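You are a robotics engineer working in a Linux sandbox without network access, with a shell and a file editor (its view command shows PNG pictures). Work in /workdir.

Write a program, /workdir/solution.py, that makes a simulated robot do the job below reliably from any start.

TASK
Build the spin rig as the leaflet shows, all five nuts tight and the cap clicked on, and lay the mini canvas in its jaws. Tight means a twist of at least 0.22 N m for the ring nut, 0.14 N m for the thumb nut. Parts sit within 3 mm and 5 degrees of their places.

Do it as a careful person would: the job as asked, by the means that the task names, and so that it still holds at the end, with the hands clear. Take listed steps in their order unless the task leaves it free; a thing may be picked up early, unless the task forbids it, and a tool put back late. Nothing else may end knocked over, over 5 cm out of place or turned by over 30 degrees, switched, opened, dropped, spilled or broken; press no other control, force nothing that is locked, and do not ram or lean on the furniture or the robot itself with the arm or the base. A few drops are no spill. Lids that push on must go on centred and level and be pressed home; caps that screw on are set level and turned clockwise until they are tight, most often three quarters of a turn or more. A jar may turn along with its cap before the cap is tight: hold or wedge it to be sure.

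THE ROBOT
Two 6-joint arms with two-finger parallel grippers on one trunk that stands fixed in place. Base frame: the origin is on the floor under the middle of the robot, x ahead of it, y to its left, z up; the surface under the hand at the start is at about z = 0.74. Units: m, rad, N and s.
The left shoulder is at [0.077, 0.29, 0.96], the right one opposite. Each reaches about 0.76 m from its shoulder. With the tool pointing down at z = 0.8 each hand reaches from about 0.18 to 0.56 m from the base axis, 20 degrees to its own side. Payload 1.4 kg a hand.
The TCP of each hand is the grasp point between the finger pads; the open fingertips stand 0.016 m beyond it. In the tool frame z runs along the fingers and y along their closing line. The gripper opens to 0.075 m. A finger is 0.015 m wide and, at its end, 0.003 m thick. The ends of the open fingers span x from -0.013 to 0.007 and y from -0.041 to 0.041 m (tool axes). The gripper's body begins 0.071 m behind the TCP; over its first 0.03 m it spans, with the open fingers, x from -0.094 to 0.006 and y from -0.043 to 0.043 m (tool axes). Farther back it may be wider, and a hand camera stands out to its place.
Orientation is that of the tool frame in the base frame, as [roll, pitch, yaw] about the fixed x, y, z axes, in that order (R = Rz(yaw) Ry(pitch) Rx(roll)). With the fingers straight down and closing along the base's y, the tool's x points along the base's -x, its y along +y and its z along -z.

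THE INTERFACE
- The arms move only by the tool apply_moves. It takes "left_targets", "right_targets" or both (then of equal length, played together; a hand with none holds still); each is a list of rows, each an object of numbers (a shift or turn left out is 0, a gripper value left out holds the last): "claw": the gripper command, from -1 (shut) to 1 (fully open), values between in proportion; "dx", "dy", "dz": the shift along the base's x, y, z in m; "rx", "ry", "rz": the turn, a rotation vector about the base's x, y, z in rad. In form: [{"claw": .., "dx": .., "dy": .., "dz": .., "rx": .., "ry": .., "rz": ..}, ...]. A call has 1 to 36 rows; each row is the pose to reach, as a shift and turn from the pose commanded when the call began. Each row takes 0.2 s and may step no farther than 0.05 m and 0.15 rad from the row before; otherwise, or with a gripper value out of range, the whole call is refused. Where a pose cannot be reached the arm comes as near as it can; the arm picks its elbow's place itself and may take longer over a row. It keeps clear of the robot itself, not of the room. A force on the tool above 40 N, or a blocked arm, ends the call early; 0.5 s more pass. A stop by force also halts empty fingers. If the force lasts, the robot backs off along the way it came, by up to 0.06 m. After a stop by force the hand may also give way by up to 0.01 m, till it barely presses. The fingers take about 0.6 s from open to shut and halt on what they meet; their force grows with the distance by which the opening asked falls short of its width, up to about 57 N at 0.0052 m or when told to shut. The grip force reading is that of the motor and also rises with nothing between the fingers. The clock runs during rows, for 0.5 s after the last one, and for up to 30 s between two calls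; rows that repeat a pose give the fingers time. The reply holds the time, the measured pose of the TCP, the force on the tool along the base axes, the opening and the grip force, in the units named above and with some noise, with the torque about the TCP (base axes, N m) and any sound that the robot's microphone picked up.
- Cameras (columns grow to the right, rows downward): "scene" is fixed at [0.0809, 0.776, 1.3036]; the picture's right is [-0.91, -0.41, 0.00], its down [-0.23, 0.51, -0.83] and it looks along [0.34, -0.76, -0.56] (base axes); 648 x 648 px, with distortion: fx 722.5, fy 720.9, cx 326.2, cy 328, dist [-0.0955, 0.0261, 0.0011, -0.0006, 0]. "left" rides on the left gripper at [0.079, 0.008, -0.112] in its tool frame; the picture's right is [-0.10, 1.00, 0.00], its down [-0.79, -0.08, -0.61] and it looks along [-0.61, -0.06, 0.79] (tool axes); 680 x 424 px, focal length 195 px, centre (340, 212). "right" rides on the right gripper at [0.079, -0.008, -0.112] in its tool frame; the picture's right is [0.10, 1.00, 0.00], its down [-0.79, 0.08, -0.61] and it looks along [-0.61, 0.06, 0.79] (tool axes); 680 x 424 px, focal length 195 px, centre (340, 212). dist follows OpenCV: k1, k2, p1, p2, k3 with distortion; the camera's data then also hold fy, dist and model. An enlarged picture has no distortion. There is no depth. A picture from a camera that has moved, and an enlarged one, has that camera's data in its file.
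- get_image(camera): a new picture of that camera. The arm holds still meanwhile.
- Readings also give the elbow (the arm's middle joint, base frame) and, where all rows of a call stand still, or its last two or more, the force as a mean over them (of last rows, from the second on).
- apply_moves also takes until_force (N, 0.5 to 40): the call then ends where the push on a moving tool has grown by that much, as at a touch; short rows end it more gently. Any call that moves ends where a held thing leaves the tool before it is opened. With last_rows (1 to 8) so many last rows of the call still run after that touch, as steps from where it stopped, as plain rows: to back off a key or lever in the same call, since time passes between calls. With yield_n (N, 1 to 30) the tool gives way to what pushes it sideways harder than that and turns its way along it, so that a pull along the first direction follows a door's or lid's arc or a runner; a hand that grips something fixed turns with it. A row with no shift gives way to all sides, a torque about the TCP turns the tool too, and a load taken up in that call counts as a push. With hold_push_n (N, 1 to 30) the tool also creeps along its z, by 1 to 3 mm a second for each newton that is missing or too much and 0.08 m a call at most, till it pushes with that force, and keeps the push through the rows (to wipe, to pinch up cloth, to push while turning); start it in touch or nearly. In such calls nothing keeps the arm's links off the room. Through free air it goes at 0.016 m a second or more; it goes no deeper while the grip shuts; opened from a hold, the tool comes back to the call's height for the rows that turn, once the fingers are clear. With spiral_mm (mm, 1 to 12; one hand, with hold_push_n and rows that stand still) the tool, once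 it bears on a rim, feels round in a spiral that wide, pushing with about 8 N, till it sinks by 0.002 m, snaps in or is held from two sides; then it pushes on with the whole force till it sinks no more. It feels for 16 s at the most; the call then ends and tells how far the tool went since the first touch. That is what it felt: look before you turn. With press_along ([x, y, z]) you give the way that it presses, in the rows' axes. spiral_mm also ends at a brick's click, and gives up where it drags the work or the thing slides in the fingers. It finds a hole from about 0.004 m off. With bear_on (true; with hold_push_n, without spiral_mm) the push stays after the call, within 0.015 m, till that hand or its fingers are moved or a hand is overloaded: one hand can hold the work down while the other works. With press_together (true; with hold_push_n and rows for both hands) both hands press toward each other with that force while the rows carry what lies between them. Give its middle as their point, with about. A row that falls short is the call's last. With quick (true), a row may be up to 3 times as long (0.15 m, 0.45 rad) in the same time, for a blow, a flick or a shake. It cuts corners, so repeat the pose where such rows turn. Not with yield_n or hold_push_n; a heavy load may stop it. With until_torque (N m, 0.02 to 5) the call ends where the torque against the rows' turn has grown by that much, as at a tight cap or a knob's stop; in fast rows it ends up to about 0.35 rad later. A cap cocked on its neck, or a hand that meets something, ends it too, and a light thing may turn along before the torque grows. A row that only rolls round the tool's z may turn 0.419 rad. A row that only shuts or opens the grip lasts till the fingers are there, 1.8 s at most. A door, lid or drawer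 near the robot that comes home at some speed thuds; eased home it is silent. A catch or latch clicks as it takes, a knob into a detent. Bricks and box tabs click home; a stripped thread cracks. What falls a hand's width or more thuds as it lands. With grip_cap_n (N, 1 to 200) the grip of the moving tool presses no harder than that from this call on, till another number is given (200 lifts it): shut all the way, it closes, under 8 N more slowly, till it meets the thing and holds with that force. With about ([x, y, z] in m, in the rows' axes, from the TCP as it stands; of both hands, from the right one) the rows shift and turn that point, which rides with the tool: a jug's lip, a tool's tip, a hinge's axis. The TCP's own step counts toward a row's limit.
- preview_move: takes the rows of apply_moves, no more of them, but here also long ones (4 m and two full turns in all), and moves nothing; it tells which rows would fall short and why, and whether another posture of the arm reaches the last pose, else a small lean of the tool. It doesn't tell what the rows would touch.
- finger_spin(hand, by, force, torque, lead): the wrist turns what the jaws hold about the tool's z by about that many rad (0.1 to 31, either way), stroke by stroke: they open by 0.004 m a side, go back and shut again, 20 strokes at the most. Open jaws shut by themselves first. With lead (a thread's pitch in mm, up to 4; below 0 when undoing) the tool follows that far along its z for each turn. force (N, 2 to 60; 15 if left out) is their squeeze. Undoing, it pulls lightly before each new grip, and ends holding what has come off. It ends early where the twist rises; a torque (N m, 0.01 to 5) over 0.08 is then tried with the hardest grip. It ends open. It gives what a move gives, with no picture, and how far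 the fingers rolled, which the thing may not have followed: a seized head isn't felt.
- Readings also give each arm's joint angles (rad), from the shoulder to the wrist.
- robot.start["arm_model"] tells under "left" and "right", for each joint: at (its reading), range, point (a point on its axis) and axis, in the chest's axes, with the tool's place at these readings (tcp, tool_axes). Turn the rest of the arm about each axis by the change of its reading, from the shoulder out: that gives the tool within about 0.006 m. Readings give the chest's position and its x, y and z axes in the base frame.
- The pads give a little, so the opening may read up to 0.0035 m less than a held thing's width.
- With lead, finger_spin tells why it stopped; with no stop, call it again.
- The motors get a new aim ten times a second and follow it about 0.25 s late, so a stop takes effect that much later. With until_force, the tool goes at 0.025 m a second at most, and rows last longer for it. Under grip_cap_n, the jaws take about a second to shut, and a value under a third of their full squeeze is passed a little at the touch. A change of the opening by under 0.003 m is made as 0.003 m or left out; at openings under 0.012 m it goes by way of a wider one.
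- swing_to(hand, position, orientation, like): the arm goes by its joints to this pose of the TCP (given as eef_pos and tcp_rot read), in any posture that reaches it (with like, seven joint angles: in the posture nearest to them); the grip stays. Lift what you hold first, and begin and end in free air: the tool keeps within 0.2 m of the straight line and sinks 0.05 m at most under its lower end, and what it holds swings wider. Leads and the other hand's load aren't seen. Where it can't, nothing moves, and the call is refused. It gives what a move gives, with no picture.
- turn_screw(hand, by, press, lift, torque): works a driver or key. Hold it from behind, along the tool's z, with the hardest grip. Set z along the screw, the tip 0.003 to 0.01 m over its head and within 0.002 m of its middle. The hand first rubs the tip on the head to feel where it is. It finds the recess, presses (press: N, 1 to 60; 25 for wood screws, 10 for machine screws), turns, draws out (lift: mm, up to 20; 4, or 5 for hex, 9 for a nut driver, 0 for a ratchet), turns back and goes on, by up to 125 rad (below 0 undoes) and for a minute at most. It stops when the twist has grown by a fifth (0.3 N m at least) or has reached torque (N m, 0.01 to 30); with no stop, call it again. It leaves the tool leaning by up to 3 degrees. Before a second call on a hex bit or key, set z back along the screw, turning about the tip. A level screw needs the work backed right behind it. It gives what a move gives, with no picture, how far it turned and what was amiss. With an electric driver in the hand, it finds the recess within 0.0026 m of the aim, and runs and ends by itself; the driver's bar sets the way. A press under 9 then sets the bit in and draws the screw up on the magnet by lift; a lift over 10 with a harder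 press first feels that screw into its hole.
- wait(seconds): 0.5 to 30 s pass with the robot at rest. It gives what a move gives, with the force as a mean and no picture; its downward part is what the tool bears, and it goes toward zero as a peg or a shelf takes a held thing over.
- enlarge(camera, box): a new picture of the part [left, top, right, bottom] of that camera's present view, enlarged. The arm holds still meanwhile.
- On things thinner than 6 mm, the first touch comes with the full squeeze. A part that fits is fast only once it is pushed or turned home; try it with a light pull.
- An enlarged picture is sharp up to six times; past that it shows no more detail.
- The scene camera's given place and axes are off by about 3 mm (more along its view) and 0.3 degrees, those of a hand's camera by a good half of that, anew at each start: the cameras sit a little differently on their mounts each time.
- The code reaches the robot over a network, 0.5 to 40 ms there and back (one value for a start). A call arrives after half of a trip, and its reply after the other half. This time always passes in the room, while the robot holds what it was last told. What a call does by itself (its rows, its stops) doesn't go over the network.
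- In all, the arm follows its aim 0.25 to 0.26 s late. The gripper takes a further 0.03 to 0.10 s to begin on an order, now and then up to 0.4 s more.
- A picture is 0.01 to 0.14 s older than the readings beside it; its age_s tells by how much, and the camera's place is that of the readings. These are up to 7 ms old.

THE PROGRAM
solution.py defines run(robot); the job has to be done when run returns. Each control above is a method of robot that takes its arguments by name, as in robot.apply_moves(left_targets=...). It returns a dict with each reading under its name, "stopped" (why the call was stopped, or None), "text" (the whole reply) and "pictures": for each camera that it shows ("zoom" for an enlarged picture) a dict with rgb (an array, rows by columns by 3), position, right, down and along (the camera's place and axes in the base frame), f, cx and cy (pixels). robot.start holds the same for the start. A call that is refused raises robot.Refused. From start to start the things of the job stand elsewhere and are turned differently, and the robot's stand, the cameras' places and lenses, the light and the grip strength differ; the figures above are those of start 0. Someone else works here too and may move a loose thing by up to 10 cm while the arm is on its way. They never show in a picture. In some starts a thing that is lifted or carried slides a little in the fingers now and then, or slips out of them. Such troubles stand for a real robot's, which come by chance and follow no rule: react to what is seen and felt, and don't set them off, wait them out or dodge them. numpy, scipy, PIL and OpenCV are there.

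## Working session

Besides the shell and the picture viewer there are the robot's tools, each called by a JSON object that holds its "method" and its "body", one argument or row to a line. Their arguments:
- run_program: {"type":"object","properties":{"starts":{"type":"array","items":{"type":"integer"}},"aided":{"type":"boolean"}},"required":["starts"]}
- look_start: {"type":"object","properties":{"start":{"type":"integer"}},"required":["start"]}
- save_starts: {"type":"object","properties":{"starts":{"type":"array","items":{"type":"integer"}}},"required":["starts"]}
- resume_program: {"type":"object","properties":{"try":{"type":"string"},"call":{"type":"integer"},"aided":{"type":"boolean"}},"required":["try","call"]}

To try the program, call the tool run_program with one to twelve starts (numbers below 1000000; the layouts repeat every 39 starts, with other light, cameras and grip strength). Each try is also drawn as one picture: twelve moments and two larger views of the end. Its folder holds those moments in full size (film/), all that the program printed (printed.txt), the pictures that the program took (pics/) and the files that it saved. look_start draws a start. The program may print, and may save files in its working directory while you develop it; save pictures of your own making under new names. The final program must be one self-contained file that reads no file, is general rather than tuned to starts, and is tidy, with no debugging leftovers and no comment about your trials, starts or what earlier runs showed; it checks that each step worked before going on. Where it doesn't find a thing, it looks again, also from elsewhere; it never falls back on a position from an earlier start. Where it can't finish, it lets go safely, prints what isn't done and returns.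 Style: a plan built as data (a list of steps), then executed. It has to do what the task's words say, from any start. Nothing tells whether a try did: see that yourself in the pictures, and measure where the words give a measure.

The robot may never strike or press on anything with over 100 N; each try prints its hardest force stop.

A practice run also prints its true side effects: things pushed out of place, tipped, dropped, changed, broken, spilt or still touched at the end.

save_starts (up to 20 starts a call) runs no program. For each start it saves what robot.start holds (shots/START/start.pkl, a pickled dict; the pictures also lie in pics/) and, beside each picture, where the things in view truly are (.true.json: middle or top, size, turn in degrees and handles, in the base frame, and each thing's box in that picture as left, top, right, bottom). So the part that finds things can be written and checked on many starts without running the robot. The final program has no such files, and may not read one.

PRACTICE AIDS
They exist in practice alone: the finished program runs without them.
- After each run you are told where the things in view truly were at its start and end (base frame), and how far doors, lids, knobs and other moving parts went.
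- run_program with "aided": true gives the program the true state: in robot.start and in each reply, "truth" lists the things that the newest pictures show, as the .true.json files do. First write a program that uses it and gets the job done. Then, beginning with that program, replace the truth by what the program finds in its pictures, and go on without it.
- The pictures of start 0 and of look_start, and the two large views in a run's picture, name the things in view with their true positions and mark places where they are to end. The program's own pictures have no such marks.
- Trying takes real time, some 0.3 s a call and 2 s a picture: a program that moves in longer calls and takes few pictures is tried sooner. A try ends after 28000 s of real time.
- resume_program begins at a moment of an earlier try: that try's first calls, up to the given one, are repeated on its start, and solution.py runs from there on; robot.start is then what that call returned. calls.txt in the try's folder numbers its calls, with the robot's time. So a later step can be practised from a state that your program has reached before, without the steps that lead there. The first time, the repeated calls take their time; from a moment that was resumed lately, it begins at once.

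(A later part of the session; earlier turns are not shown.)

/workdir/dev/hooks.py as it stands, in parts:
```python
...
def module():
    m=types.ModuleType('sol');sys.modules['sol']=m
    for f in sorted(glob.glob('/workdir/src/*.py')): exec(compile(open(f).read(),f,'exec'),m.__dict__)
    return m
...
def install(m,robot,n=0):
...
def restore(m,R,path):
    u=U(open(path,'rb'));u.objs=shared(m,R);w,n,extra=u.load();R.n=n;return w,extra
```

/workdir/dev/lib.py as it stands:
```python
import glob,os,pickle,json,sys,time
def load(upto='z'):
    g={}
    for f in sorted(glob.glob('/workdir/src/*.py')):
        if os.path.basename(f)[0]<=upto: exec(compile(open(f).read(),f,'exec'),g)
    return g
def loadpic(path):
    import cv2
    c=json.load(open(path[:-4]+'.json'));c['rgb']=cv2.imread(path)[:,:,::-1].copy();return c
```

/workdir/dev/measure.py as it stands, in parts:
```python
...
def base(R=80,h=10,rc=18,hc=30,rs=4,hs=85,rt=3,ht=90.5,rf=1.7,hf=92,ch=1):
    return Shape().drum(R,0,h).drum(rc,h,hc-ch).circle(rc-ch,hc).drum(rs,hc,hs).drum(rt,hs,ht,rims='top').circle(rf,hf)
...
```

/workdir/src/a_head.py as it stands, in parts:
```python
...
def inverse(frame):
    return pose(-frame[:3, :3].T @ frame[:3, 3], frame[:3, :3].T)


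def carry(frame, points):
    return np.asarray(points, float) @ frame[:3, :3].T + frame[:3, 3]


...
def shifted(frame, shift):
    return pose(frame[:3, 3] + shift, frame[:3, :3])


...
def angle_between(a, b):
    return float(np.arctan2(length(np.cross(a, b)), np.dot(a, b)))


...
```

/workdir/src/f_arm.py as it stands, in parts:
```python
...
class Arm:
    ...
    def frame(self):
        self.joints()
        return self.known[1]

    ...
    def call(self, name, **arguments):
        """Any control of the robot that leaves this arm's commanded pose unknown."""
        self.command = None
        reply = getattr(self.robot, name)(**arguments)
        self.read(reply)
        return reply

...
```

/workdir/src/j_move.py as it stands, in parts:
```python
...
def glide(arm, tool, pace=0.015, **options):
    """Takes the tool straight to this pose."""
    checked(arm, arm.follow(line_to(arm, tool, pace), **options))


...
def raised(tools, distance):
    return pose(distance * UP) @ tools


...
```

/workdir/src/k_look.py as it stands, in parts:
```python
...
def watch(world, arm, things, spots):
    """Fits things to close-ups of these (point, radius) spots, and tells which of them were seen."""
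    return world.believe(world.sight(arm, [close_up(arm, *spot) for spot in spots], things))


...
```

```bash
cd /workdir && cat src/j_move.py src/k_look.py src/l_grasp.py src/m_handle.py
```

```text
# ---------------------------------------------------------------- moving without touching anything

AMPLE = 0.04
PARK = {'left': hand_pose((0.24, 0.47, 0.98), 0.5), 'right': hand_pose((0.24, -0.47, 0.98), -0.5)}
TRUNK = [(PLATFORM, np.eye(4), 0.002), (PEDESTALS, np.eye(4), 0.0)]
Mover = namedtuple('Mover', 'shape frames spacing margin')


def hand_movers(frames, tools, opening):
    """The solids of an arm in many postures, with how finely they are checked and how much room they want."""
    movers = [Mover(ARM_LINKS[link], frames[:, link], 0.025, 0.008) for link in (2, 3)]
    movers += [Mover(PALM, tools, 0.012, 0.003), Mover(CAMERA_STALK, tools, 0.012, 0.006)]
    for sign in FINGERS:
        fingers = tools @ pose((0, sign * opening / 2, 0))
        movers += [Mover(FINGERS[sign], fingers, 0.004, 0.0), Mover(FINGER_ROOTS[sign], fingers, 0.012, 0.003)]
    return movers


def obstacles(world, arm, but=()):
    """All that this arm must keep clear of, but for the things named and what it holds."""
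    other = world.other(arm)
    solids = [(thing.shape, thing.frame(), 0.008 if thing.kind is STAND else 0.0) for thing in world.things
              if thing.known and thing not in but and not thing.rides_on(arm)]
    solids += [(shape, frame, 0.012) for shape, frame in world.robot_solids(other) + [(CAMERA_STALK, other.frame())]]
    return solids + TRUNK


def room(movers, solids, floor=True):
    """For each posture the least room, beyond the margins, between the movers and the solids or the table."""
    least = np.full(len(movers[0].frames), AMPLE)
    middles = np.array([carry(frame, shape.ball[0]) for shape, frame, _ in solids])
    radii = np.array([shape.ball[1] + margin for shape, _, margin in solids])
    for shape, frames, spacing, margin in movers:
        points, (middle, radius) = shape.skin(spacing), shape.ball
        if floor:
            least = np.minimum(least, (frames[:, 2, :3] @ points.T).min(axis=1) + frames[:, 2, 3] - TABLE_Z - margin)
        centres = frames[:, :3, :3] @ middle + frames[:, :3, 3]
        apart = np.linalg.norm(centres[:, None] - middles, axis=2) - radii - radius - margin
        for index in np.flatnonzero((apart < least[:, None]).any(axis=0)):
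            solid, frame, extra = solids[index]
            back = inverse(frame)
            near = (solid.distance(carry(back, centres)) - radius - margin - extra < least) & (least > -0.002)
            if near.any():
                local = back @ frames[near]
                spots = points @ local[:, :3, :3].transpose(0, 2, 1) + local[:, None, :3, 3]
                close = np.linalg.norm(spots - solid.ball[0], axis=2) < solid.ball[1] + AMPLE
                distances = np.full(close.shape, np.inf)
                distances[close] = solid.distance(spots[close])
                least[near] = np.minimum(least[near], distances.min(axis=1) - margin - extra)
    return least


def hand_room(arm, joints, opening, solids):
    """The room that an arm has in many postures. The robot shuns its trunk by the motors' angles, so these count too."""
    read = link_frames(arm.side, joints - arm.twist(joints))
    return np.minimum(room(hand_movers(link_frames(arm.side, joints), arm.tool_at(joints), opening), solids),
                      room(hand_movers(read, read[:, 6], opening), TRUNK, False))


def room_on_way(world, arm, joints):
    solids = obstacles(world, arm)
    least = hand_room(arm, joints, arm.opening, solids)
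    if arm.held:
        least = np.minimum(least, room([Mover(arm.held.shape, arm.tool_at(joints) @ arm.held.local, 0.006, 0.0)], solids))
    return least


def stride(arm, start, end):
    """How many full rows lie between two postures."""
    tools = tool_frame(arm.side, np.linspace(start, end, 5))
    steps = np.array([gap(b, a) for a, b in zip(tools, tools[1:])])
    return 4 * max(np.linalg.norm(steps[:, :3], axis=1).max() / ROW_SHIFT, np.linalg.norm(steps[:, 3:], axis=1).max() / ROW_TURN)


def eased(count):
    """Shares of a way in count steps that start and end gently."""
    even = np.linspace(0, 1, count + 1)[1:]
    return 0.5 * even + 0.25 * (1 - np.cos(np.pi * even))


def route(world, arm, goal):
    """Postures between which the arm can go straight, by its joints, from where it is to goal."""
    ends = np.array([arm.joints(), goal])
    wanted = np.minimum(0.015, 0.8 * room_on_way(world, arm, ends) - 0.001)
    for attempt in range(160):
        vias = []
        if attempt:
            tools = arm.tool_at(ends)
            level = max(tools[:, 2, 3]) + world.rng.uniform(0, min(0.02 * attempt, 0.16))
            vias = np.array([arm.joints_for(shifted(tool, (level - tool[2, 3]) * UP)) for tool in tools])
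            wander = world.rng.normal(0, max(attempt - 12, 0) * 0.006, 6)
            vias = list(arm.in_range([vias[0], vias.mean(axis=0) + wander, vias[1]] if attempt > 12 else vias))
        corners = [ends[0]] + vias + [goal]
        way = np.vstack([np.linspace(a, b, int(3 * stride(arm, a, b)) + 2) for a, b in zip(corners, corners[1:])])
        from_ends = np.linalg.norm(arm.tool_at(way)[:, None, :3, 3] - arm.tool_at(ends)[:, :3, 3], axis=2)
        if (room_on_way(world, arm, way) >= np.minimum((wanted + 0.2 * from_ends).min(axis=1), 0.015)).all():
            return corners
    raise Trouble('no free way for the %s arm' % arm.side)


def checked(arm, done):
    """Raises Trouble unless a move ran to its end with its load still in the fingers."""
    if arm.held and arm.opening < arm.grip_width - 0.0025:
        thing, arm.held = arm.held, None
        thing.lose()
        raise Trouble('the %s slipped out of the fingers' % thing.kind.name)
    if not done:
        raise Trouble('the %s arm was stopped on its way' % arm.side)


def travel(world, arm, goal):
    """Takes the arm to these joint angles through free air."""
    if np.abs(goal - arm.joints()).max() > 0.004:
        corners = route(world, arm, goal)
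        path = [a + np.outer(eased(int(1.5 * stride(arm, a, b)) + 2), b - a) for a, b in zip(corners, corners[1:])]
        checked(arm, arm.follow(np.vstack(path)))
        if arm.held:
            arm.held.doubt(doubts(0.3, 0.3, 0.7, 0.3))


def line_to(arm, tool, pace):
    """Joint angles for a straight move of the tool, at most pace far a row."""
    start = arm.frame()
    step = gap(tool, start)
    count = int(1.3 * max(length(step[:3]) / pace, length(step[3:]) / (8 * pace))) + 1
    return arm.joints_for(np.array([nudged(start, share * step) for share in eased(count)]))


def glide(arm, tool, pace=0.015, **options):
    """Takes the tool straight to this pose."""
    checked(arm, arm.follow(line_to(arm, tool, pace), **options))


def backed(tools, distance):
    return tools @ pose((0, 0, -distance))


def raised(tools, distance):
    return pose(distance * UP) @ tools


def park(world, arm):
    travel(world, arm, arm.in_range(arm.joints_for(PARK[arm.side])))
# ---------------------------------------------------------------- looking

# Where the left hand looks from: position, heading, tilt. The right hand's places are mirrored.
VIEWPOINTS = (
    (((0.36, -0.03, 0.93), 0.8, 0), ((0.33, 0.16, 0.93), -1.7, 0), ((0.30, 0.12, 0.98), -0.5, 0),
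     ((0.30, 0.30, 0.98), 0, 0), ((0.45, 0.28, 0.97), 0, 0.1), ((0.42, 0.42, 0.97), -0.9, 0.3)),
    (((0.56, 0.28, 1.0), 0, 0.5), ((0.52, 0.48, 0.97), 0.2, 0.3), ((0.33, 0.50, 0.96), 0.3, 0), ((0.50, 0.05, 1.0), -0.2, 0.2)),
    (((0.58, 0.22, 0.97), 1.2, 0.3), ((0.56, 0.46, 0.96), -1.1, 0.2), ((0.27, 0.33, 0.93), 1.6, 0), ((0.30, 0.0, 0.93), -1.2, 0)))
FINGER_BOX = [270, 160, 410, 247]


def box_round(arm, points):
    """The part of the camera's view that shows these points."""
    lens = arm.lens
    pixels = np.clip(lens.project(carry(inverse(arm.camera.frame()), points)), 0, (lens.width, lens.height))
    low, high = pixels.min(axis=0), pixels.max(axis=0)
    size = np.array([lens.width, lens.height]) * np.clip(((high - low) / (lens.width, lens.height)).max(), 1 / 5.5, 1)
    corner = np.clip((low + high - size) / 2, 0, (lens.width, lens.height) - size)
    return [int(value) for value in (*corner, *(corner + size))]


def close_up(arm, point, radius):
    """An enlarged picture of a ball in the room."""
    return arm.picture(box_round(arm, point + radius * np.vstack([arm.camera.frame()[:3, :2].T, -arm.camera.frame()[:3, :2].T])))


def in_sight(world, arm, view, things, most):
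    """Those of the things that this view should show well."""
    back, blockers = inverse(arm.camera.frame()), world.blockers(arm, things)
    counts = {}
    for thing in things:
        frame = back @ thing.frame()
        if frame[2, 3] > 0.05 and view.holds(view.project(carry(frame, thing.shape.ball[0])), 8):
            near = [item for item in blockers if may_cover(thing.shape, frame, *item[:2])]
            counts[thing] = len(visible_edges(Term(view, thing.shape, frame, near))[0])
    return [thing for thing in sorted(counts, key=lambda thing: -counts[thing])[:most] if counts[thing] >= 20]


def take_bearings(world, arm, view):
    """Learns from the things in a wide picture where the camera stands, and returns the picture as a shot."""
    things = in_sight(world, arm, view, [thing for thing in world.things if thing.known and thing.kind not in (STAND, RISER)
                                         and not thing.rides_on(arm)], 8)
    if things:
        world.believe(world.sight(arm, [view], things, draws=1200), 0.6)
    return Shot(world, arm, view)


def find_camera(world, arm):
    """Learns how the camera sits on the hand from where it sees the open fingers."""
    world.believe(world.sight(arm, [arm.picture(FINGER_BOX)], list(arm.fingers.values()),
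                              ((2, 6), (2, 3), (1, 3), (0, 3), (0, 2)), draws=0))


def find_base(world, arm):
    """Finds the base with an arm whose errors are not known yet."""
    base, shot, best = world.one(BASE), Shot(world, arm, arm.picture()), (0.65, None)
    for guess in Sweep([shot], 0.008).guesses(BASE, np.eye(4), 3, True):
        base.put(None, guess.frame, doubts(20, 0.1, 0.05, 0))
        sighting = world.sight(arm, [shot.view], [base], draws=1500)
        if sighting.count[base] > 40 and sighting.support[base] > best[0]:
            best = sighting.support[base], guess.frame
    if best[1] is not None:
        base.put(None, best[1], doubts(20, 0.1, 0.05, 0))
        base.known = bool(world.believe(world.sight(arm, [shot.view], [base], draws=1500)))


def tour(world, viewpoints):
    """Shots of the table from these places, taken by one arm after the other."""
    shots = []
    for arm, sign in zip(world.arms, (1, -1)):
        for (x, y, z), heading, tilt in viewpoints:
            goal = arm.in_range(arm.joints_for(hand_pose((x, sign * y, z), sign * heading, tilt)))
            if room_on_way(world, arm, goal[None])[0] > 0.015:
                travel(world, arm, goal)
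                if not any(thing.known for thing in world.things):
                    find_base(world, arm)
                if any(thing.known for thing in world.things):
                    shots.append(take_bearings(world, arm, arm.picture()))
        park(world, arm)
    return shots


def review(world, shots):
    """The shots with their cameras placed anew by all that has been found since they were taken."""
    stances, reviewed = [arm.stance() for arm in world.arms], []
    for shot in shots:
        shot.arm.take_stance(*shot.stance)
        reviewed.append(take_bearings(world, shot.arm, shot.view))
        shot.arm.take_stance(*stances[world.arms.index(shot.arm)])
    return reviewed


def survey(world, needed):
    """Looks over the table, from more and more places, till the needed things are found."""
    shots, wanted = [], [thing for thing in world.things if thing.kind not in (BOARD, RISER)]
    for stage, viewpoints in enumerate(VIEWPOINTS):
        shots += tour(world, viewpoints)
        if not world.one(STAND).known:
            census(world, shots, wanted, least=0.85)
            shots = review(world, review(world, shots))
        census(world, shots, wanted)
        if stage and not all(thing.known for thing in needed):
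            census(world, shots, wanted, fallen=True, least=0.75 if stage < len(VIEWPOINTS) - 1 else 0.65)
        find_supports(world, shots)
        if all(thing.known for thing in needed):
            return


def watch(world, arm, things, spots):
    """Fits things to close-ups of these (point, radius) spots, and tells which of them were seen."""
    return world.believe(world.sight(arm, [close_up(arm, *spot) for spot in spots], things))


def find_again(world, arm, thing):
    """Looks for a thing round the place where it was: in what the arm sees now, else from all over the table."""
    place = thing.middle()[:2]
    thing.lose()
    wanted = [other for other in world.things if not other.known and other.kind in KIT]
    census(world, [take_bearings(world, arm, arm.picture())], wanted, (place - 0.2, place + 0.2), least=0.85)
    if not thing.known:
        survey(world, [thing])
    if not thing.known:
        raise Trouble('the %s was not found' % thing.kind.name)
# ---------------------------------------------------------------- choosing grasps

FINGER_GAP = 0.006
STANDOFF = 0.05
PAD_POINT = 0.011
PITCHES = (0, 10, -10, 20, -20, 30, -30, 38, 45, 51)
Grasp = namedtuple('Grasp', 'tool width force hover cost')
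Grasp.__doc__ = 'The pose of the tool on a part, and how far above its seat the part must be let go for the fingers to stay free.'
Choice = namedtuple('Choice', 'cost arm grasp')


def pinches(width, tip, x=0.0, azimuths=(0,), force=40, cost=0.0, pitches=PITCHES):
    """Grasps from above, this many mm wide, with the fingertips reaching down to tip mm over the part's foot."""
    grasps = []
    for azimuth, pitch in itertools.product(azimuths, np.multiply(pitches, DEG)):
        height = tip * MM + 0.005 * np.cos(pitch) + 0.0055 * abs(np.sin(pitch))
        tool = backed(hand_pose((x * MM, 0, height), azimuth * DEG, pitch), PAD_POINT)
        grasps.append(Grasp(tool, width * MM, force, max(1.5 - tip, 0) * MM, cost + 0.6 * abs(pitch)))
    return grasps


def bar_pinches(places):
    return [grasp for x in places for grasp in pinches(30, 2, x, (0, 180), 55, x / 150)]


def washer_pinches(width):
    return pinches(width, -2) + pinches(width, 1, cost=0.3)


GRASPS = {
    BASE: pinches(36, 20, force=55),
    WASHER: washer_pinches(32), CAGE: washer_pinches(32), WIDE_WASHER: washer_pinches(40),
    BUSH: pinches(14, 20), SLEEVE: pinches(46, 16, force=20), HUB: pinches(21.2, 20),
    LOWER_BAR: bar_pinches((24, 55)), UPPER_BAR: bar_pinches((33, 58)),
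    RING_NUT: pinches(36, 2.5), THUMB_NUT: pinches(18.6, 2.5), CAP: pinches(18, 2.5),
    JAW: pinches(22, 11, -21, (0, 180)) + pinches(21.5, 11, -20.75, (90, -90)),
}


def spins(kind):
    """The turns about its axis after which a thing offers the same grasps."""
    step = 15 * DEG if kind is HUB or not kind.period else kind.period
    return np.array([upright(0, 0, 0, yaw) for yaw in np.arange(0, 2 * np.pi - 0.01, step)])


def strain(arm, joints):
    """How awkward postures are; infinite where they cannot be taken."""
    leeway = arm.leeway(joints)
    cost = 0.03 / (np.maximum(leeway, 0) + 0.02) + 0.5 * np.maximum(1.0 - joints[..., 2], 0) + 0.04 * joints[..., 5] ** 2
    return np.where(leeway > 0.03, cost, np.inf)


def rate(arm, stations, opening, solids):
    """The cost of taking the hand to each of many poses; stations holds them and the poses on the way there."""
    joints = arm.joints_for(stations)
    costs, least = strain(arm, joints).max(axis=0), np.full(joints.shape[1], AMPLE)
    for cameras in stations[:3] @ arm.camera.local:
        sight_lines = np.linspace(stations[0, :, :3, 3], cameras[:, :3, 3], 12)
        costs[PLATFORM.distance(sight_lines.reshape(-1, 3)).reshape(12, -1).min(axis=0) < 0.003] += 1.5
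    for postures in joints:
        open_to = np.isfinite(costs) & (least > 0)
        if open_to.any():
            least[open_to] = np.minimum(least[open_to], hand_room(arm, postures[open_to], opening, solids))
    return np.where(least > 0, costs + 0.002 / (np.abs(least) + 0.002), np.inf)


def rate_grasps(arm, frames, grasps, solids, lift, hovering=False):
    """For each grasp and each pose of a thing, the cost of holding it there and of lifting it this far."""
    costs = np.full((len(grasps), len(frames)), np.inf)
    for width in {grasp.width for grasp in grasps}:
        rows = [i for i, grasp in enumerate(grasps) if grasp.width == width]
        tools = np.vstack([raised(frames @ grasps[i].tool, hovering * grasps[i].hover) for i in rows])
        stations = np.array([tools, backed(tools, STANDOFF / 2), backed(tools, STANDOFF), raised(tools, lift)])
        costs[rows] = rate(arm, stations, width + 2 * FINGER_GAP, solids).reshape(len(rows), -1)
    return costs


def rate_picks(world, arm, thing):
    """For each grasp of a thing where it lies the least cost, and the grasp turned as it has to be for that."""
    grasps, turns = GRASPS[thing.kind], spins(thing.kind)
    costs = rate_grasps(arm, thing.frame() @ turns, grasps, obstacles(world, arm), STANDOFF)
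    tools = thing.frame() @ turns[None] @ np.array([grasp.tool for grasp in grasps])[:, None]
    costs += 0.12 * np.minimum(np.abs(arm.joints_for(backed(tools, STANDOFF)) - arm.joints()).max(axis=2), 1.5)
    return [Choice(row.min() + grasp.cost, arm, grasp._replace(tool=turns[row.argmin()] @ grasp.tool))
            for grasp, row in zip(grasps, costs)]


def rate_places(world, arm, thing, grasps, goals, lift):
    """For each grasp and each goal of a thing, the cost of setting it down there."""
    costs = rate_grasps(arm, goals, grasps, obstacles(world, arm, [thing]), lift, True)
    loose = obstacles(world, arm, [thing] + [other for other in world.things if other.fitted])
    return costs + np.where(room([Mover(thing.shape, goals, 0.006, 0.0)], loose, False) > 0.004, 0, np.inf)


def choose_grasp(world, thing, goals, lift, arms):
    """The best way to take a thing where it lies and to set it down at one of the goals."""
    choices = []
    for arm in arms:
        picks = [(pick, grasp) for pick, grasp in zip(rate_picks(world, arm, thing), GRASPS[thing.kind]) if pick.cost < np.inf]
        if picks:
            places = rate_places(world, arm, thing, [grasp for _, grasp in picks], goals, lift).min(axis=1)
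            choices += [pick._replace(cost=pick.cost + place) for (pick, _), place in zip(picks, places) if place < np.inf]
    return min(choices, key=lambda choice: choice.cost, default=None)
# ---------------------------------------------------------------- taking and setting down

def spot_of(thing, margin=0.012):
    return thing.middle(), thing.shape.ball[1] + margin


def neighbours(world, arm, thing):
    """What a thing rests on or rides with, and may be fitted together with it."""
    if thing.kind.on_rib(thing.frame()) and not thing.fitted and world.one(BOARD).known:
        return [world.one(BOARD)]
    return []


def servo(world, arm, target, observe, point, tolerance, tries=4):
    """Looks and moves till the tool is on the pose that target gives, as judged at a point in the tool's axes."""
    for attempt in range(tries + 1):
        observe()
        miss = carry(target(), point) - carry(arm.frame(), point)
        tilt = length(gap(target(), arm.frame())[3:])
        LOG('  servo', miss * 1000, 'tilt %.1f' % (tilt / DEG))
        if attempt == tries or (length(miss[:2]) < tolerance and abs(miss[2]) < 2 * tolerance and tilt < 1.2 * DEG):
            return length(miss[:2])
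        glide(arm, target(), 0.008)


def inspect(world, arm, thing):
    """Has a close look at a loose thing, and finds it again if it is not where it was."""
    if thing not in watch(world, arm, [thing] + neighbours(world, arm, thing), [spot_of(thing, 0.02)]):
        find_again(world, arm, thing)
        raise Trouble('the %s was not where it had been' % thing.kind.name)


def clear_way(world, arm):
    if not world.other(arm).held:
        park(world, world.other(arm))


def approach(world, thing, choose):
    """Takes a hand to before the thing, for the grasp that is best once the thing has been seen from near."""
    choice = choose(world.arms)
    for _ in range(3):
        if choice is None:
            return None
        arm, before = choice.arm, backed(thing.frame() @ choice.grasp.tool, STANDOFF)
        LOG('approach', thing.kind.name, arm.side, 'cost %.2f' % choice.cost, arm.joints_for(before), choice.grasp[1:])
        clear_way(world, arm)
        travel(world, arm, arm.joints_for(before))
        take_bearings(world, arm, arm.picture())
        inspect(world, arm, thing)
        choice = choose([arm]) or choose(world.arms)
        if choice and choice.arm is arm and length(gap(thing.frame() @ choice.grasp.tool, arm.frame())[3:]) < 0.6:
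            return choice
    return choice


def grip(world, arm, thing, grasp):
    """Brings the open fingers round a thing and shuts them."""
    def target():
        return thing.frame() @ grasp.tool

    def observe():
        inspect(world, arm, thing)
    arm.open_to(grasp.width + 2 * FINGER_GAP)
    travel(world, arm, arm.joints_for(backed(target(), STANDOFF)))
    glide(arm, backed(target(), 0.022))
    servo(world, arm, lambda: backed(target(), 0.022), observe, (0, 0, PAD_POINT), 0.002, 2)
    glide(arm, target(), 0.008)
    if servo(world, arm, target, observe, (0, 0, PAD_POINT), 0.0009, 2) > 0.004:
        raise Trouble('the fingers did not get round the %s' % thing.kind.name)
    arm.shut(grasp.force)
    LOG('  shut %.1f of %.1f' % (arm.opening * 1000, grasp.width * 1000))
    if not -0.0045 < arm.opening - grasp.width < 0.002:
        raise Trouble('the %s is not between the fingers as it should be' % thing.kind.name)


def pick(world, arm, thing, grasp):
    grip(world, arm, thing, grasp)
    nominal = inverse(grasp.tool)
    step = gap(inverse(arm.frame()) @ thing.frame(), nominal) * (1, 0, 1, 0, 1, 0)
    thing.put(arm, arm.frame() @ nudged(nominal, step), np.array([1 * MM, 0.3 * MM, 0.8 * MM, 2 * DEG, 2 * DEG, 1.5 * DEG]))
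    arm.held, arm.grasp = thing, grasp
    glide(arm, raised(arm.frame(), STANDOFF))
    if thing not in watch(world, arm, [thing], [spot_of(thing)]):
        raise Trouble('the %s does not sit well in the fingers' % thing.kind.name)
    LOG('  in hand', gap(thing.local, nominal) * ([1000] * 3 + [57.3] * 3))


def let_go(world, arm, sigma):
    """Opens the fingers and draws the hand back."""
    thing, arm.held = arm.held, None
    thing.put(None, thing.frame(), sigma)
    arm.open_to(arm.grasp.width + 2 * FINGER_GAP)
    glide(arm, backed(arm.frame(), STANDOFF))
```

```bash
cd /workdir && cat dev/hooks.py dev/t_thread.py dev/chk.py dev/draw.py dev/lay.py; ls runs/018_start0 runs/017_start0; cat runs/018_start0/log.txt | tail -30
```

```text
"""development hooks: log + overlays + checkpoints"""
import os
os.environ['OMP_NUM_THREADS']=os.environ['OPENBLAS_NUM_THREADS']='1'
import sys,time,pickle,types,glob
import numpy as np,cv2
cv2.setNumThreads(1)
np.set_printoptions(suppress=True,linewidth=200,precision=1)
def module():
    m=types.ModuleType('sol');sys.modules['sol']=m
    for f in sorted(glob.glob('/workdir/src/*.py')): exec(compile(open(f).read(),f,'exec'),m.__dict__)
    return m
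class Rob:
    """counts calls and logs odd replies"""
    def __init__(s,r,log,n=0): s.r,s.start,s.Refused,s.n,s.t,s.log,s.last=r,r.start,r.Refused,n,0,log,None
    def __getattr__(s,k):
        f=getattr(s.r,k)
        def g(**a):
            rep=f(**a);s.n+=1;s.t=rep.get('time_s',s.t);s.last=rep
            if rep.get('stopped') or 'out of reach' in rep['text'] or 'sound' in rep['text'].lower() or k in('finger_spin',) or 'hold_push_n' in a:
                s.log('  !',k,{x:v for x,v in a.items() if 'targets' not in x},' | '.join(l for l in rep['text'].splitlines() if not l.startswith(('left_','right_','chest','time_s')))[:600])
            return rep
        return g
def install(m,robot,n=0):
    f=open('log.txt','a',buffering=1);os.makedirs('ov',exist_ok=True)
    def log(*a): print('[%d %.0fs c%.0f]'%(R.n,R.t,time.process_time()),*a,file=f)
    R=Rob(robot,log,n);m.LOG=log
    sight=m.World.sight
    def sight2(w,arm,views,bodies,*a,**k):
        sg=sight(w,arm,views,bodies,*a,**k);nv=len(views);st=sg.fit.steps
        nm=lambda b:b.kind.name.split()[-1] if hasattr(b,'kind') else 'fing'
        log('  see',arm.side[0],' '.join('%s:%.2f/%d:%.1f'%(nm(b),sg.support[b],sg.count[b],1000*m.length(st[i*nv,:3])) for i,b in enumerate(bodies)))
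        ims=[];fr=[m.nudged(t.frame,s) for t,s in zip(sg.terms,st)]
        for j,v in enumerate(views):
            im=v.rgb[:,:,::-1].copy()
            for i in range(j,len(sg.terms),nv):
                t=sg.terms[i];oth=[(sg.terms[o].shape,fr[o],-.00015) for o in range(j,len(sg.terms),nv) if o!=i]
                for p in m.visible_edges(m.Term(v,t.shape,fr[i],t.blockers+oth),7)[1]: cv2.circle(im,tuple(np.round(p*16).astype(int)),12,(0,0,255) if sg.fit.support[i]>.5 else (255,0,255),-1,cv2.LINE_AA,4)
            ims.append(im)
        cv2.imwrite('ov/%04d.jpg'%R.n,np.hstack([cv2.resize(i,(round(i.shape[1]*424/i.shape[0]),424)) for i in ims]),[1,88])
        return sg
    m.World.sight=sight2
    return R
class P(pickle.Pickler):
    def persistent_id(s,o): return s.ids.get(id(o))
class U(pickle.Unpickler):
    def persistent_load(s,k): return s.objs[k]
def shared(m,R):
    o={'robot':R}
    for k,v in m.__dict__.items():
        if isinstance(v,m.Kind): o[k]=v;o[k+'.shape']=v.shape
    for s in m.FINGERS: o['F%d'%s]=m.FINGERS[s]
    return o
def save(m,w,tag,extra=None):
    R=w.robot;p=P(open('state_%s.pkl'%tag,'wb'));p.ids={id(v):k for k,v in shared(m,R).items()};p.dump((w,R.n,extra));m.LOG('SAVED',tag)
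def restore(m,R,path):
    u=U(open(path,'rb'));u.objs=shared(m,R);w,n,extra=u.load();R.n=n;return w,extra
import sys; sys.path.insert(0,'/workdir/dev')
import hooks,traceback
m=hooks.module();globals().update({k:v for k,v in m.__dict__.items() if not k.startswith('__')})
def thread(w,kind,seat,entry,tag):
    LOG=m.LOG;base=w.one(BASE);t=next(t for t in w.all(kind) if not t.fitted)
    turns=np.array([upright(0,0,seat*MM,a) for a in np.arange(24)*15*DEG]);lift=(entry-seat+15)*MM
    ch=approach(w,t,lambda arms:choose_grasp(w,t,base.frame()@turns,lift,arms));a=ch.arm
    pick(w,a,t,ch.grasp)
    c=rate_places(w,a,t,[ch.grasp._replace(tool=inverse(t.local))],base.frame()@turns,lift)[0];S=turns[c.argmin()];LOG('place cost',c.min())
    tool=lambda h:raised(base.frame()@S,h)@inverse(t.local)
    travel(w,a,a.joints_for(tool(lift)))
    take_bearings(w,a,a.picture())
    rig=[x for x in w.things if x.fitted]
    obs=lambda:watch(w,a,[t]+rig,[(carry(base.frame(),(0,0,.06)),.075)])
    obs();h=(entry-seat+2.5)*MM
    glide(a,tool(h),.008)
    servo(w,a,lambda:tool(h),obs,t.local[:3,3],.0004,5)
    hooks.save(m,w,tag,(t,S,h))
    for d in (6,12,24,entry-seat+2.5-ch.grasp.hover*1000):
        glide(a,tool(h-d*MM),.004);e=gap(tool(h-d*MM),a.frame());obs()
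        LOG('  down',d,e[:3]*1000,'seen',gap(t.frame(),raised(base.frame()@S,h-d*MM))*([1000]*3+[57.3]*3),a.force)
        if e[2]<-.004: raise Trouble('blocked')
    let_go(w,a,np.zeros(6));t.put(base,base.frame()@S,doubts(.4,1,1,0));t.fitted=True
    watch(w,a,[t]+rig,[(carry(base.frame(),(0,0,.04)),.085)]);LOG('sits',t.local[:3,3]*1000)
def run(robot):
    R=hooks.install(m,robot);w,_=hooks.restore(m,R,'/workdir/runs/016_start0/state_survey.pkl')
    try:
        w.one(BASE).fitted=True
        for i,(k,s,e) in enumerate(((WASHER,30,92),(CAGE,35,92),(WASHER,41,92),(BUSH,46,92),(SLEEVE,10,92),(HUB,46,92))):
            thread(w,k,s,e,'e%d'%i);hooks.save(m,w,'d%d'%i)
    except Exception: print(traceback.format_exc()[-900:])
import sys,re,glob; sys.path.insert(0,'/workdir/dev')
from lay import things,np
for d in sorted(glob.glob('/workdir/runs/%s_start*'%sys.argv[1])):
    s=int(d.split('start')[1]);TT=things(s);o=[]
    for l in open(d+'/log.txt'):
        if 'census' in l: print(l.strip())
        r=re.search(r'\] (.*) True \[(.*)\]',l)
        if r:
            p=np.array(r[2].split(),float);u=min(TT,key=lambda u:np.linalg.norm(p[:2]/1000-u['centre'][:2]));e=p-np.array(u['centre'])*1000
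            o.append(r[1][-4:]+('(%.0f,%.0f)'%tuple(e[:2]) if np.linalg.norm(e[:2])<25 else '@%.0f,%.0f'%tuple(p[:2])))
    print(s,*o)
import cv2,numpy as np
def overlay(g,world,arm,view,bodies=None,sc=1,col=(0,0,255)):
    im=cv2.resize(view.rgb[:,:,::-1],None,fx=sc,fy=sc,interpolation=cv2.INTER_CUBIC).copy()
    back=g['inverse'](arm.camera.frame())
    for b in bodies or [t for t in world.things if t.known]:
        _,px,_=g['visible_edges'](g['Term'](view,b.shape,back@b.frame(),world.blockers(arm,[b])),5/sc)
        for p in px: cv2.circle(im,tuple(np.round(((p+.5)*sc-.5)*16).astype(int)),13,col,-1,cv2.LINE_AA,4)
    return im
def mont(ims,n,name='/workdir/out/a.png',sc=1):
    h=max(i.shape[0] for i in ims);w=max(i.shape[1] for i in ims)
    ims=[cv2.copyMakeBorder(i,0,h-i.shape[0],0,w-i.shape[1],0) for i in ims]+[np.zeros((h,w,3),np.uint8)]*(-len(ims)%n)
    im=np.vstack([np.hstack(ims[i:i+n]) for i in range(0,len(ims),n)])
    cv2.imwrite(name,im if sc==1 else cv2.resize(im,None,fx=sc,fy=sc,interpolation=cv2.INTER_AREA))
import sys; sys.path.insert(0,'/workdir/dev')
from lib import *
globals().update(load('c'))
np.set_printoptions(suppress=True,linewidth=200,precision=5)
def things(s):
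    seen={}
    for c in ['scene','left','right']:
        for t in json.load(open(f'/workdir/shots/{s}/pics/000_{c}.true.json'))['things']: seen[(t['name'],tuple(t['centre']))]=t
    return list(seen.values())
if __name__=='__main__':
  L=[]
  for s in range(20):
    st=pickle.load(open(f'shots/{s}/start.pkl','rb'))
    for h in('left','right'):
        m=st['arm_model'][h];P=np.array(m['point']);A=np.array(m['axis']);q=np.array(m['at'])
        er=np.cross(A[1],[0,0,1]);f=lambda p:np.array([(p-P[0])@er,p[2]])
        u,w=f(P[3])-f(P[1]),f(P[4])-f(P[3]);W=P[6]+A[6]*((P[5]-P[6])@A[6]);R=np.array(m['tool_axes']).T;d=f(W)-f(P[4])
        L.append([f(P[1])[0],length(u),length(w),length(d),np.arctan2(*u)-q[1],np.arctan2(*w)-q[1]-q[3],wrap(np.arctan2(*d)-q[1]-q[3]-q[4]),(W-P[0])@A[1],*(R.T@(m['tcp']-W))])
    o=[]
    for t in things(s):
        d=[np.hypot(t['centre'][0]-.06,t['centre'][1]-y) for y in(.3,-.3)]
        if t['name']=='round rig base': o.insert(0,'base(%.2f,%.2f) %.2f/%.2f'%(*t['centre'][:2],*d))
        elif t['name']=='mini canvas': o.insert(1,'canvas(%.2f,%.2f,%d) %.2f'%(*t['centre'][:2],t['yaw']%90,d[0]))
        elif min(d)>.5 or min(d)<.17: o.append('%s %.2f'%(t['name'].split()[-1],min(d)))
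    print(s,*o,sep='; ')
  print(np.mean(L,0),np.std(L,0))
runs/017_start0:
calls.txt
film
film.png
log.txt
ov
printed.txt
solution.py

runs/018_start0:
calls.txt
film
film.png
log.txt
ov
printed.txt
pv.pkl
solution.py
```

{"method": "resume_program", "body": {
  "try": "016_start0",
  "call": 33
}}

```text
start 0: the program ran to its end; ended at 147 s after 85 calls; force stops 0; side effects: spin cage is still touched; picture: runs/019_start0/film.png
truly, at the start (base frame, m): round rig base middle [0.348, 0.043, 0.786], turned -86.0 degrees; bearing washer middle [0.2, -0.21, 0.754], turned 88.0 degrees; bearing washer middle [0.182, -0.314, 0.754], turned 91.0 degrees; ball cage middle [0.198, -0.262, 0.755], turned 88.0 degrees; splash sleeve middle [0.475, -0.167, 0.757], turned -113.0 degrees; bronze bush middle [0.322, -0.219, 0.759], turned -28.0 degrees; rig hub middle [0.364, -0.298, 0.76], turned -64.0 degrees; lower cross bar middle [0.298, 0.187, 0.753], turned -5.0 degrees; upper cross bar middle [0.357, 0.268, 0.753], turned 5.0 degrees; wide clamp washer middle [0.194, -0.368, 0.754], turned 88.0 degrees; canvas jaw middle [0.354, -0.099, 0.76], turned -158.0 degrees; canvas jaw middle [0.198, -0.091, 0.76], turned -177.0 degrees; canvas jaw middle [0.498, -0.043, 0.76], turned -104.0 degrees; canvas jaw middle [0.327, -0.42, 0.76], turned 8.0 degrees; mini canvas middle [0.57, 0.267, 0.795], turned -110.0 degrees; ring nut middle [0.478, -0.4, 0.746], turned 48.0 degrees
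truly, at the end (base frame, m): round rig base middle [0.348, 0.043, 0.786], turned -86.0 degrees; bearing washer middle [0.2, -0.21, 0.754], turned 88.0 degrees; bearing washer middle [0.348, 0.043, 0.772], turned 47.0 degrees; ball cage middle [0.349, 0.044, 0.829], turned 61.0 degrees; splash sleeve middle [0.475, -0.167, 0.757], turned -113.0 degrees; bronze bush middle [0.322, -0.219, 0.759], turned -28.0 degrees; rig hub middle [0.364, -0.298, 0.76], turned -64.0 degrees; lower cross bar middle [0.298, 0.187, 0.753], turned -5.0 degrees; upper cross bar middle [0.357, 0.268, 0.753], turned 5.0 degrees; wide clamp washer middle [0.194, -0.368, 0.754], turned 88.0 degrees; canvas jaw middle [0.354, -0.099, 0.76], turned -158.0 degrees; canvas jaw middle [0.198, -0.091, 0.76], turned -177.0 degrees; canvas jaw middle [0.498, -0.043, 0.76], turned -104.0 degrees; canvas jaw middle [0.327, -0.42, 0.76], turned 8.0 degrees; mini canvas middle [0.57, 0.267, 0.795], turned -110.0 degrees; ring nut middle [0.478, -0.4, 0.746], turned 48.0 degrees
Traceback (most recent call last):
  File "solution.py", line 30, in run
    thread(w,k,s,e,'e%d'%i);hooks.save(m,w,'d%d'%i)
    ~~~~~~^^^^^^^^^^^^^^^^^
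  File "solution.py", line 22, in thread
    if e[2]<-.004: raise Trouble('blocked')
                   ^^^^^^^^^^^^^^^^^^^^^^^^
sol.Trouble: blocked
```

```bash
cd /workdir && cat runs/019_start0/log.txt; ls runs/019_start0/ov
```

```text
[33 0s c1] approach bearing washer right cost 1.18 [-0.1  0.5  2.2  1.   0.  -0.1] (0.032, 40, 0.0035, np.float64(0.31415926535897926))
[36 71s c1]   see r base:0.94/209:5.5 board:0.86/127:7.6 jaw:0.91/112:4.3 jaw:0.91/92:4.9 washer:0.87/46:4.2 washer:1.00/50:2.9 washer:1.00/37:3.3 cage:1.00/37:3.0
[37 71s c1]   see r washer:0.97/188:0.7 board:0.55/170:1.3
[41 76s c1]   see r washer:0.99/140:0.4 board:0.53/158:0.4
[41 76s c1]   servo [ 2.3 -0.8 -0.3] tilt 0.7
[43 77s c1]   see r washer:0.99/142:0.4 board:0.54/157:0.1
[43 77s c1]   servo [0.3 0.3 0.4] tilt 0.4
[45 79s c1]   see r washer:0.97/124:0.4 board:0.58/107:0.4
[45 79s c1]   servo [ 3.9 -0.2  1.1] tilt 0.7
[47 80s c1]   see r washer:0.96/157:0.3 board:0.48/187:0.4
[47 80s c1]   servo [-3.8  2.1  1.5] tilt 1.0
[49 81s c2]   see r washer:0.96/145:0.2 board:0.50/151:0.1
[49 81s c2]   servo [2.8 1.6 0.8] tilt 0.4
[50 82s c2]   shut 30.9 of 32.0
[52 84s c2]   see r washer:0.99/161:0.3
[52 84s c2]   in hand [-2.2  0.  -2.   0.6  0.6  0.2]
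[52 84s c2] place cost 0.4577455382821077
[54 91s c2]   see r board:0.84/208:2.7 bar:0.98/241:3.2 bar:0.93/235:3.6 canvas:0.94/158:3.0 jaw:0.88/96:2.9 jaw:0.85/98:2.5 hub:0.80/84:2.5 base:1.00/86:2.8
[55 91s c2]   see r washer:0.85/110:0.2 base:0.83/132:0.2
[57 92s c2]   see r washer:0.85/104:0.1 base:0.86/125:0.1
[57 92s c2]   servo [-3.2  0.3  0. ] tilt 0.7
[59 94s c2]   see r washer:0.84/103:0.0 base:0.87/121:0.5
[59 94s c2]   servo [-3.4 -0.7  0.2] tilt 0.5
[61 95s c2]   see r washer:0.82/103:0.4 base:0.87/127:0.6
[61 95s c2]   servo [0.6 1.1 3.1] tilt 0.8
[63 96s c2]   see r washer:0.85/104:0.2 base:0.82/129:0.9
[63 96s c2]   servo [0.2 0.6 0.9] tilt 0.5
[65 97s c2]   see r washer:0.79/104:0.1 base:0.84/129:0.3
[65 97s c2]   servo [-1.2  0.2  1.4] tilt 0.3
[67 98s c2]   see r washer:0.84/105:0.0 base:0.82/132:0.4
[67 98s c2]   servo [-0.6  0.6  3.7] tilt 0.3
[67 98s c2] SAVED e0
[69 99s c2]   see r washer:0.89/101:0.0 base:0.85/128:0.3
[69 99s c2]   down 6 [-0.2 -0.4  1.2] seen [ 0.4  0.5 -1.1  0.2 -0.1  0. ] [3.2 1.9 0.8]
[71 101s c3]   see r washer:0.88/99:0.0 base:0.86/148:0.4
[71 101s c3]   down 12 [ 0.5 -0.2  0.2] seen [-0.1  0.2 -0.1  0.2 -0.2  0. ] [-1.8 -0.6  2.4]
[73 103s c3]   see r washer:0.91/85:0.1 base:0.87/158:0.4
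[73 103s c3]   down 24 [-0.1 -0.7 -2.1] seen [ 0.2  0.4  2.   0.  -0.   0.1] [-0.8 -0.5  1.7]
[75 106s c3]   see r washer:0.76/66:0.2 base:0.86/161:0.4
[75 106s c3]   down 61.0 [-0.1 -0.7 -1.6] seen [ 0.2  0.4  1.5  0.1 -0.2  0.1] [ 0.1 -0.1  2. ]
[78 109s c3]   see r washer:0.80/86:1.3 base:0.77/236:1.0
[78 109s c3] sits [ 0.2  0.2 30.9]
[78 109s c3] SAVED d0
[78 109s c3] approach ball cage right cost 1.06 [ 0.   0.3  2.3  0.8 -0.1  0.3] (0.032, 40, 0.0035, np.float64(0.20943951023931953))
[81 114s c3]   see r board:0.62/167:0.4 base:0.98/184:1.2 jaw:0.93/125:0.3 jaw:0.90/110:0.8 jaw:0.89/90:1.5 washer:0.92/66:0.5 washer:1.00/47:0.3 washer:0.93/40:2.1
[82 114s c3]   see r cage:0.99/189:0.3 board:0.42/351:0.7
[86 118s c4]   see r cage:0.91/197:0.2 board:0.25/327:0.6
[86 118s c4]   servo [ 2.3 -1.   1. ] tilt 1.1
[88 120s c4]   see r cage:0.90/197:0.4 board:0.25/334:0.6
[88 120s c4]   servo [-0.1  0.3 -1.5] tilt 0.1
[90 121s c4]   see r cage:0.96/104:0.4 board:0.49/101:0.6
[90 121s c4]   servo [1.1 0.9 0.1] tilt 0.3
[92 122s c4]   see r cage:0.98/121:0.4 board:0.47/121:0.5
[92 122s c4]   servo [-1.2  0.8  0.1] tilt 1.1
[94 124s c4]   see r cage:0.98/95:0.2 board:0.52/90:0.0
[94 124s c4]   servo [ 2.6 -0.1  0.2] tilt 1.7
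[95 125s c4]   shut 30.3 of 32.0
[97 127s c4]   see r cage:0.92/171:1.0
[97 127s c4]   in hand [-3.1 -0.  -0.6  0.5 -1.8  0.1]
[97 127s c4] place cost 0.39151460874327493
[99 134s c4]   see r board:0.86/229:0.7 bar:0.99/232:1.3 bar:0.93/221:1.5 canvas:0.99/160:1.3 base:0.92/104:1.0 jaw:0.91/100:0.6 jaw:0.92/95:1.0 hub:0.83/76:0.8
[100 134s c5]   see r cage:0.99/119:0.4 base:0.81/165:0.1 washer:0.64/56:0.7
[102 135s c5]   see r cage:0.94/114:0.2 base:0.81/159:0.4 washer:0.68/53:0.8
[102 135s c5]   servo [-2.  -1.  -3.9] tilt 0.8
[104 137s c5]   see r cage:0.95/109:0.2 base:0.80/167:0.4 washer:0.70/57:0.4
[104 137s c5]   servo [-3.4  1.1 -0.8] tilt 0.3
[106 138s c5]   see r cage:0.95/110:0.1 base:0.80/163:0.5 washer:0.69/54:0.9
[106 138s c5]   servo [-2.3  0.7  0. ] tilt 0.3
[108 139s c5]   see r cage:0.95/110:0.1 base:0.81/160:0.7 washer:0.65/52:1.0
[108 139s c5]   servo [-1.4 -0.2  0.2] tilt 0.3
[110 140s c5]   see r cage:0.97/109:0.1 base:0.83/158:0.7 washer:0.68/50:1.0
[110 140s c5]   servo [-1.  -0.7  0. ] tilt 0.1
[112 141s c5]   see r cage:0.95/110:0.1 base:0.82/159:0.5 washer:0.76/50:0.3
[112 141s c5]   servo [-1.  -0.6  0.2] tilt 0.1
[112 141s c5] SAVED e1
[114 143s c5]   see r cage:0.88/107:0.1 base:0.83/154:0.4 washer:0.80/50:0.3
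[114 143s c5]   down 6 [-0.5 -0.2 -0.5] seen [ 0.7  0.4  0.7  0.1 -0.2  0.1] [1.9 1.1 0.8]
[116 144s c5]   see r cage:0.93/105:0.1 base:0.79/163:0.4 washer:0.67/48:0.5
[116 144s c5]   down 12 [-1.2 -1.  -3.4] seen [ 1.5  0.9  3.5  0.3 -0.4  0. ] [0.2 0.  1.6]
[118 146s c5]   see r cage:0.97/105:0.1 base:0.84/169:1.6 washer:0.64/44:1.7
[118 146s c5]   down 24 [ -0.2  -1.7 -13.7] seen [ 1.2  1.3 13.9  1.3  0.4 -0.5] [-1.6 -1.4  5.3]
0036.jpg
0037.jpg
0041.jpg
0043.jpg
0045.jpg
0047.jpg
0049.jpg
0052.jpg
0054.jpg
0055.jpg
0057.jpg
0059.jpg
0061.jpg
0063.jpg
0065.jpg
0067.jpg
0069.jpg
0071.jpg
0073.jpg
0075.jpg
0078.jpg
0081.jpg
0082.jpg
0086.jpg
0088.jpg
0090.jpg
0092.jpg
0094.jpg
0097.jpg
0099.jpg
0100.jpg
0102.jpg
0104.jpg
0106.jpg
0108.jpg
0110.jpg
0112.jpg
0114.jpg
0116.jpg
0118.jpg
```

View /workdir/runs/019_start0/film.png

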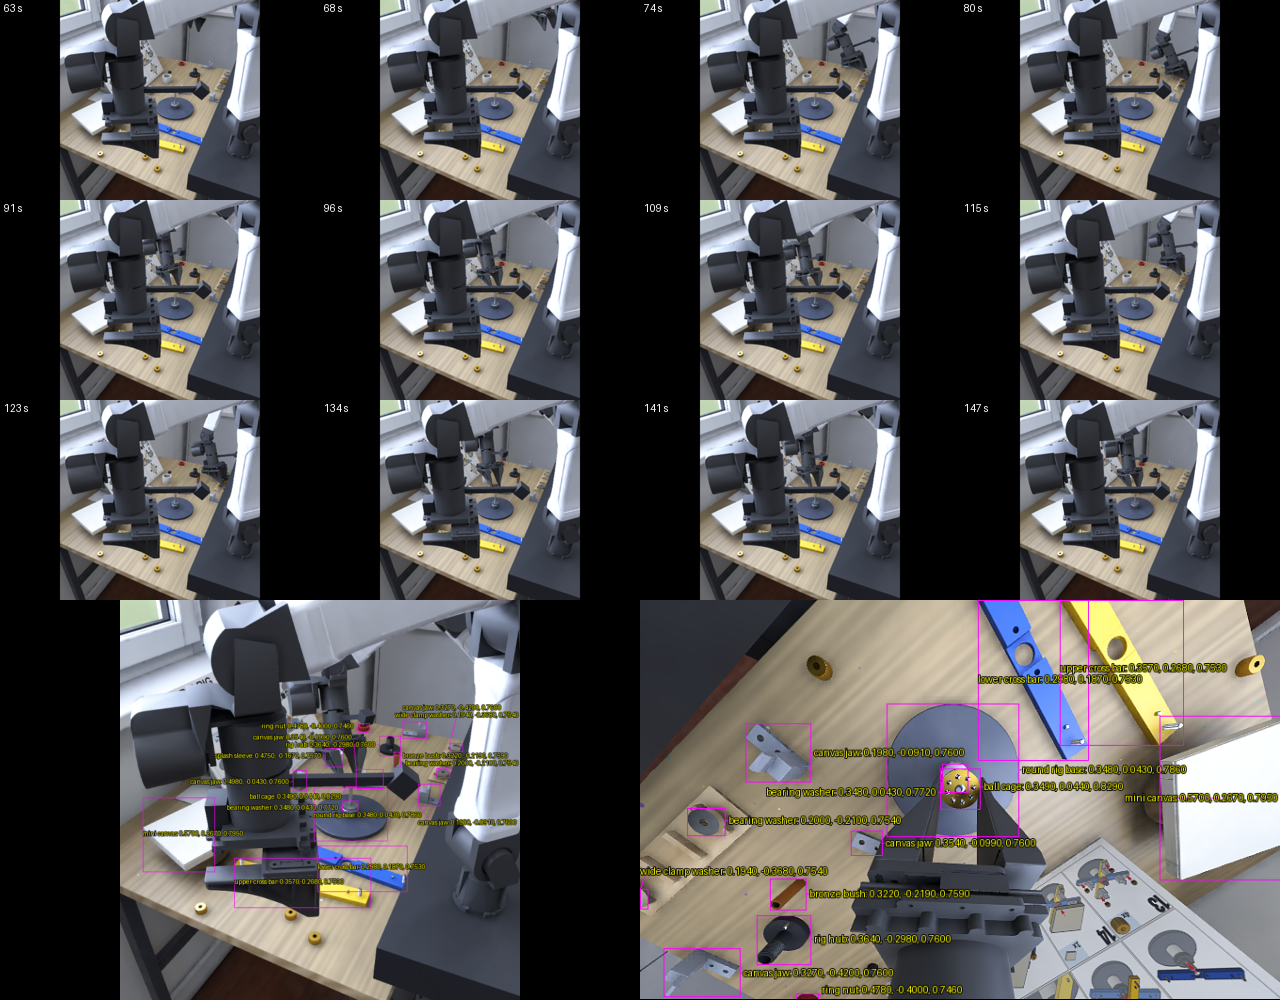

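```bash
cd /workdir && cat > dev/t_sp.py <<'EOF'
import sys; sys.path.insert(0,'/workdir/dev')
import hooks,traceback
m=hooks.module();globals().update({k:v for k,v in m.__dict__.items() if not k.startswith('__')})
def run(robot):
    R=hooks.install(m,robot);w,(t,S,h)=hooks.restore(m,R,'/workdir/runs/019_start0/state_e1.pkl');LOG=m.LOG
    try:
        a=t.parent;base=w.one(BASE);rig=[x for x in w.things if x.fitted]
        tool=lambda h:raised(base.frame()@S,h)@inverse(t.local)
        def obs():
            watch(w,a,[t]+rig,[(carry(base.frame(),(0,0,.06)),.075)])
            LOG('   at',(t.frame()[:3,3]-base.frame()[:3,3])*1000,'tilt %.1f'%(angle_between(t.frame()[:3,2],UP)/DEG),a.force,'inhand',t.local[:3,3]*1000)
        glide(a,shifted(tool(h),(.002,.002,0)),.004);obs()
        for i in range(3):
            rep=a.call('apply_moves',right_targets=[dict(claw=-1)]*3,hold_push_n=8,spiral_mm=4,press_along=[0,0,-1]);obs()
    except Exception: print(traceback.format_exc()[-900:])
EOF
cp dev/t_sp.py solution.py; tail -5 runs/019_start0/calls.txt
```

```text
114 142.7 s enlarge
115 144.3 s apply_moves
116 144.3 s enlarge
117 146.5 s apply_moves
118 146.5 s enlarge
```

{"method": "resume_program", "body": {
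  "try": "019_start0",
  "call": 112
}}

```text
start 0: the program ran to its end; ended at 195 s after 8 calls; force stops 0; side effects: spin cage is still touched; picture: runs/020_start0/film.png
truly, at the start (base frame, m): round rig base middle [0.348, 0.043, 0.786], turned -86.0 degrees; bearing washer middle [0.2, -0.21, 0.754], turned 88.0 degrees; bearing washer middle [0.182, -0.314, 0.754], turned 91.0 degrees; ball cage middle [0.198, -0.262, 0.755], turned 88.0 degrees; splash sleeve middle [0.475, -0.167, 0.757], turned -113.0 degrees; bronze bush middle [0.322, -0.219, 0.759], turned -28.0 degrees; rig hub middle [0.364, -0.298, 0.76], turned -64.0 degrees; lower cross bar middle [0.298, 0.187, 0.753], turned -5.0 degrees; upper cross bar middle [0.357, 0.268, 0.753], turned 5.0 degrees; wide clamp washer middle [0.194, -0.368, 0.754], turned 88.0 degrees; canvas jaw middle [0.354, -0.099, 0.76], turned -158.0 degrees; canvas jaw middle [0.198, -0.091, 0.76], turned -177.0 degrees; canvas jaw middle [0.498, -0.043, 0.76], turned -104.0 degrees; canvas jaw middle [0.327, -0.42, 0.76], turned 8.0 degrees; mini canvas middle [0.57, 0.267, 0.795], turned -110.0 degrees; ring nut middle [0.478, -0.4, 0.746], turned 48.0 degrees
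truly, at the end (base frame, m): round rig base middle [0.348, 0.043, 0.786], turned -86.0 degrees; bearing washer middle [0.2, -0.21, 0.754], turned 88.0 degrees; bearing washer middle [0.348, 0.043, 0.772], turned 47.0 degrees; ball cage middle [0.349, 0.046, 0.836], turned 59.0 degrees; splash sleeve middle [0.475, -0.167, 0.757], turned -113.0 degrees; bronze bush middle [0.322, -0.219, 0.759], turned -28.0 degrees; rig hub middle [0.364, -0.298, 0.76], turned -64.0 degrees; lower cross bar middle [0.298, 0.187, 0.753], turned -5.0 degrees; upper cross bar middle [0.357, 0.268, 0.753], turned 5.0 degrees; wide clamp washer middle [0.194, -0.368, 0.754], turned 88.0 degrees; canvas jaw middle [0.354, -0.099, 0.76], turned -158.0 degrees; canvas jaw middle [0.198, -0.091, 0.76], turned -177.0 degrees; canvas jaw middle [0.498, -0.043, 0.76], turned -104.0 degrees; canvas jaw middle [0.327, -0.42, 0.76], turned 8.0 degrees; mini canvas middle [0.57, 0.267, 0.795], turned -110.0 degrees; ring nut middle [0.478, -0.4, 0.746], turned 48.0 degrees
```

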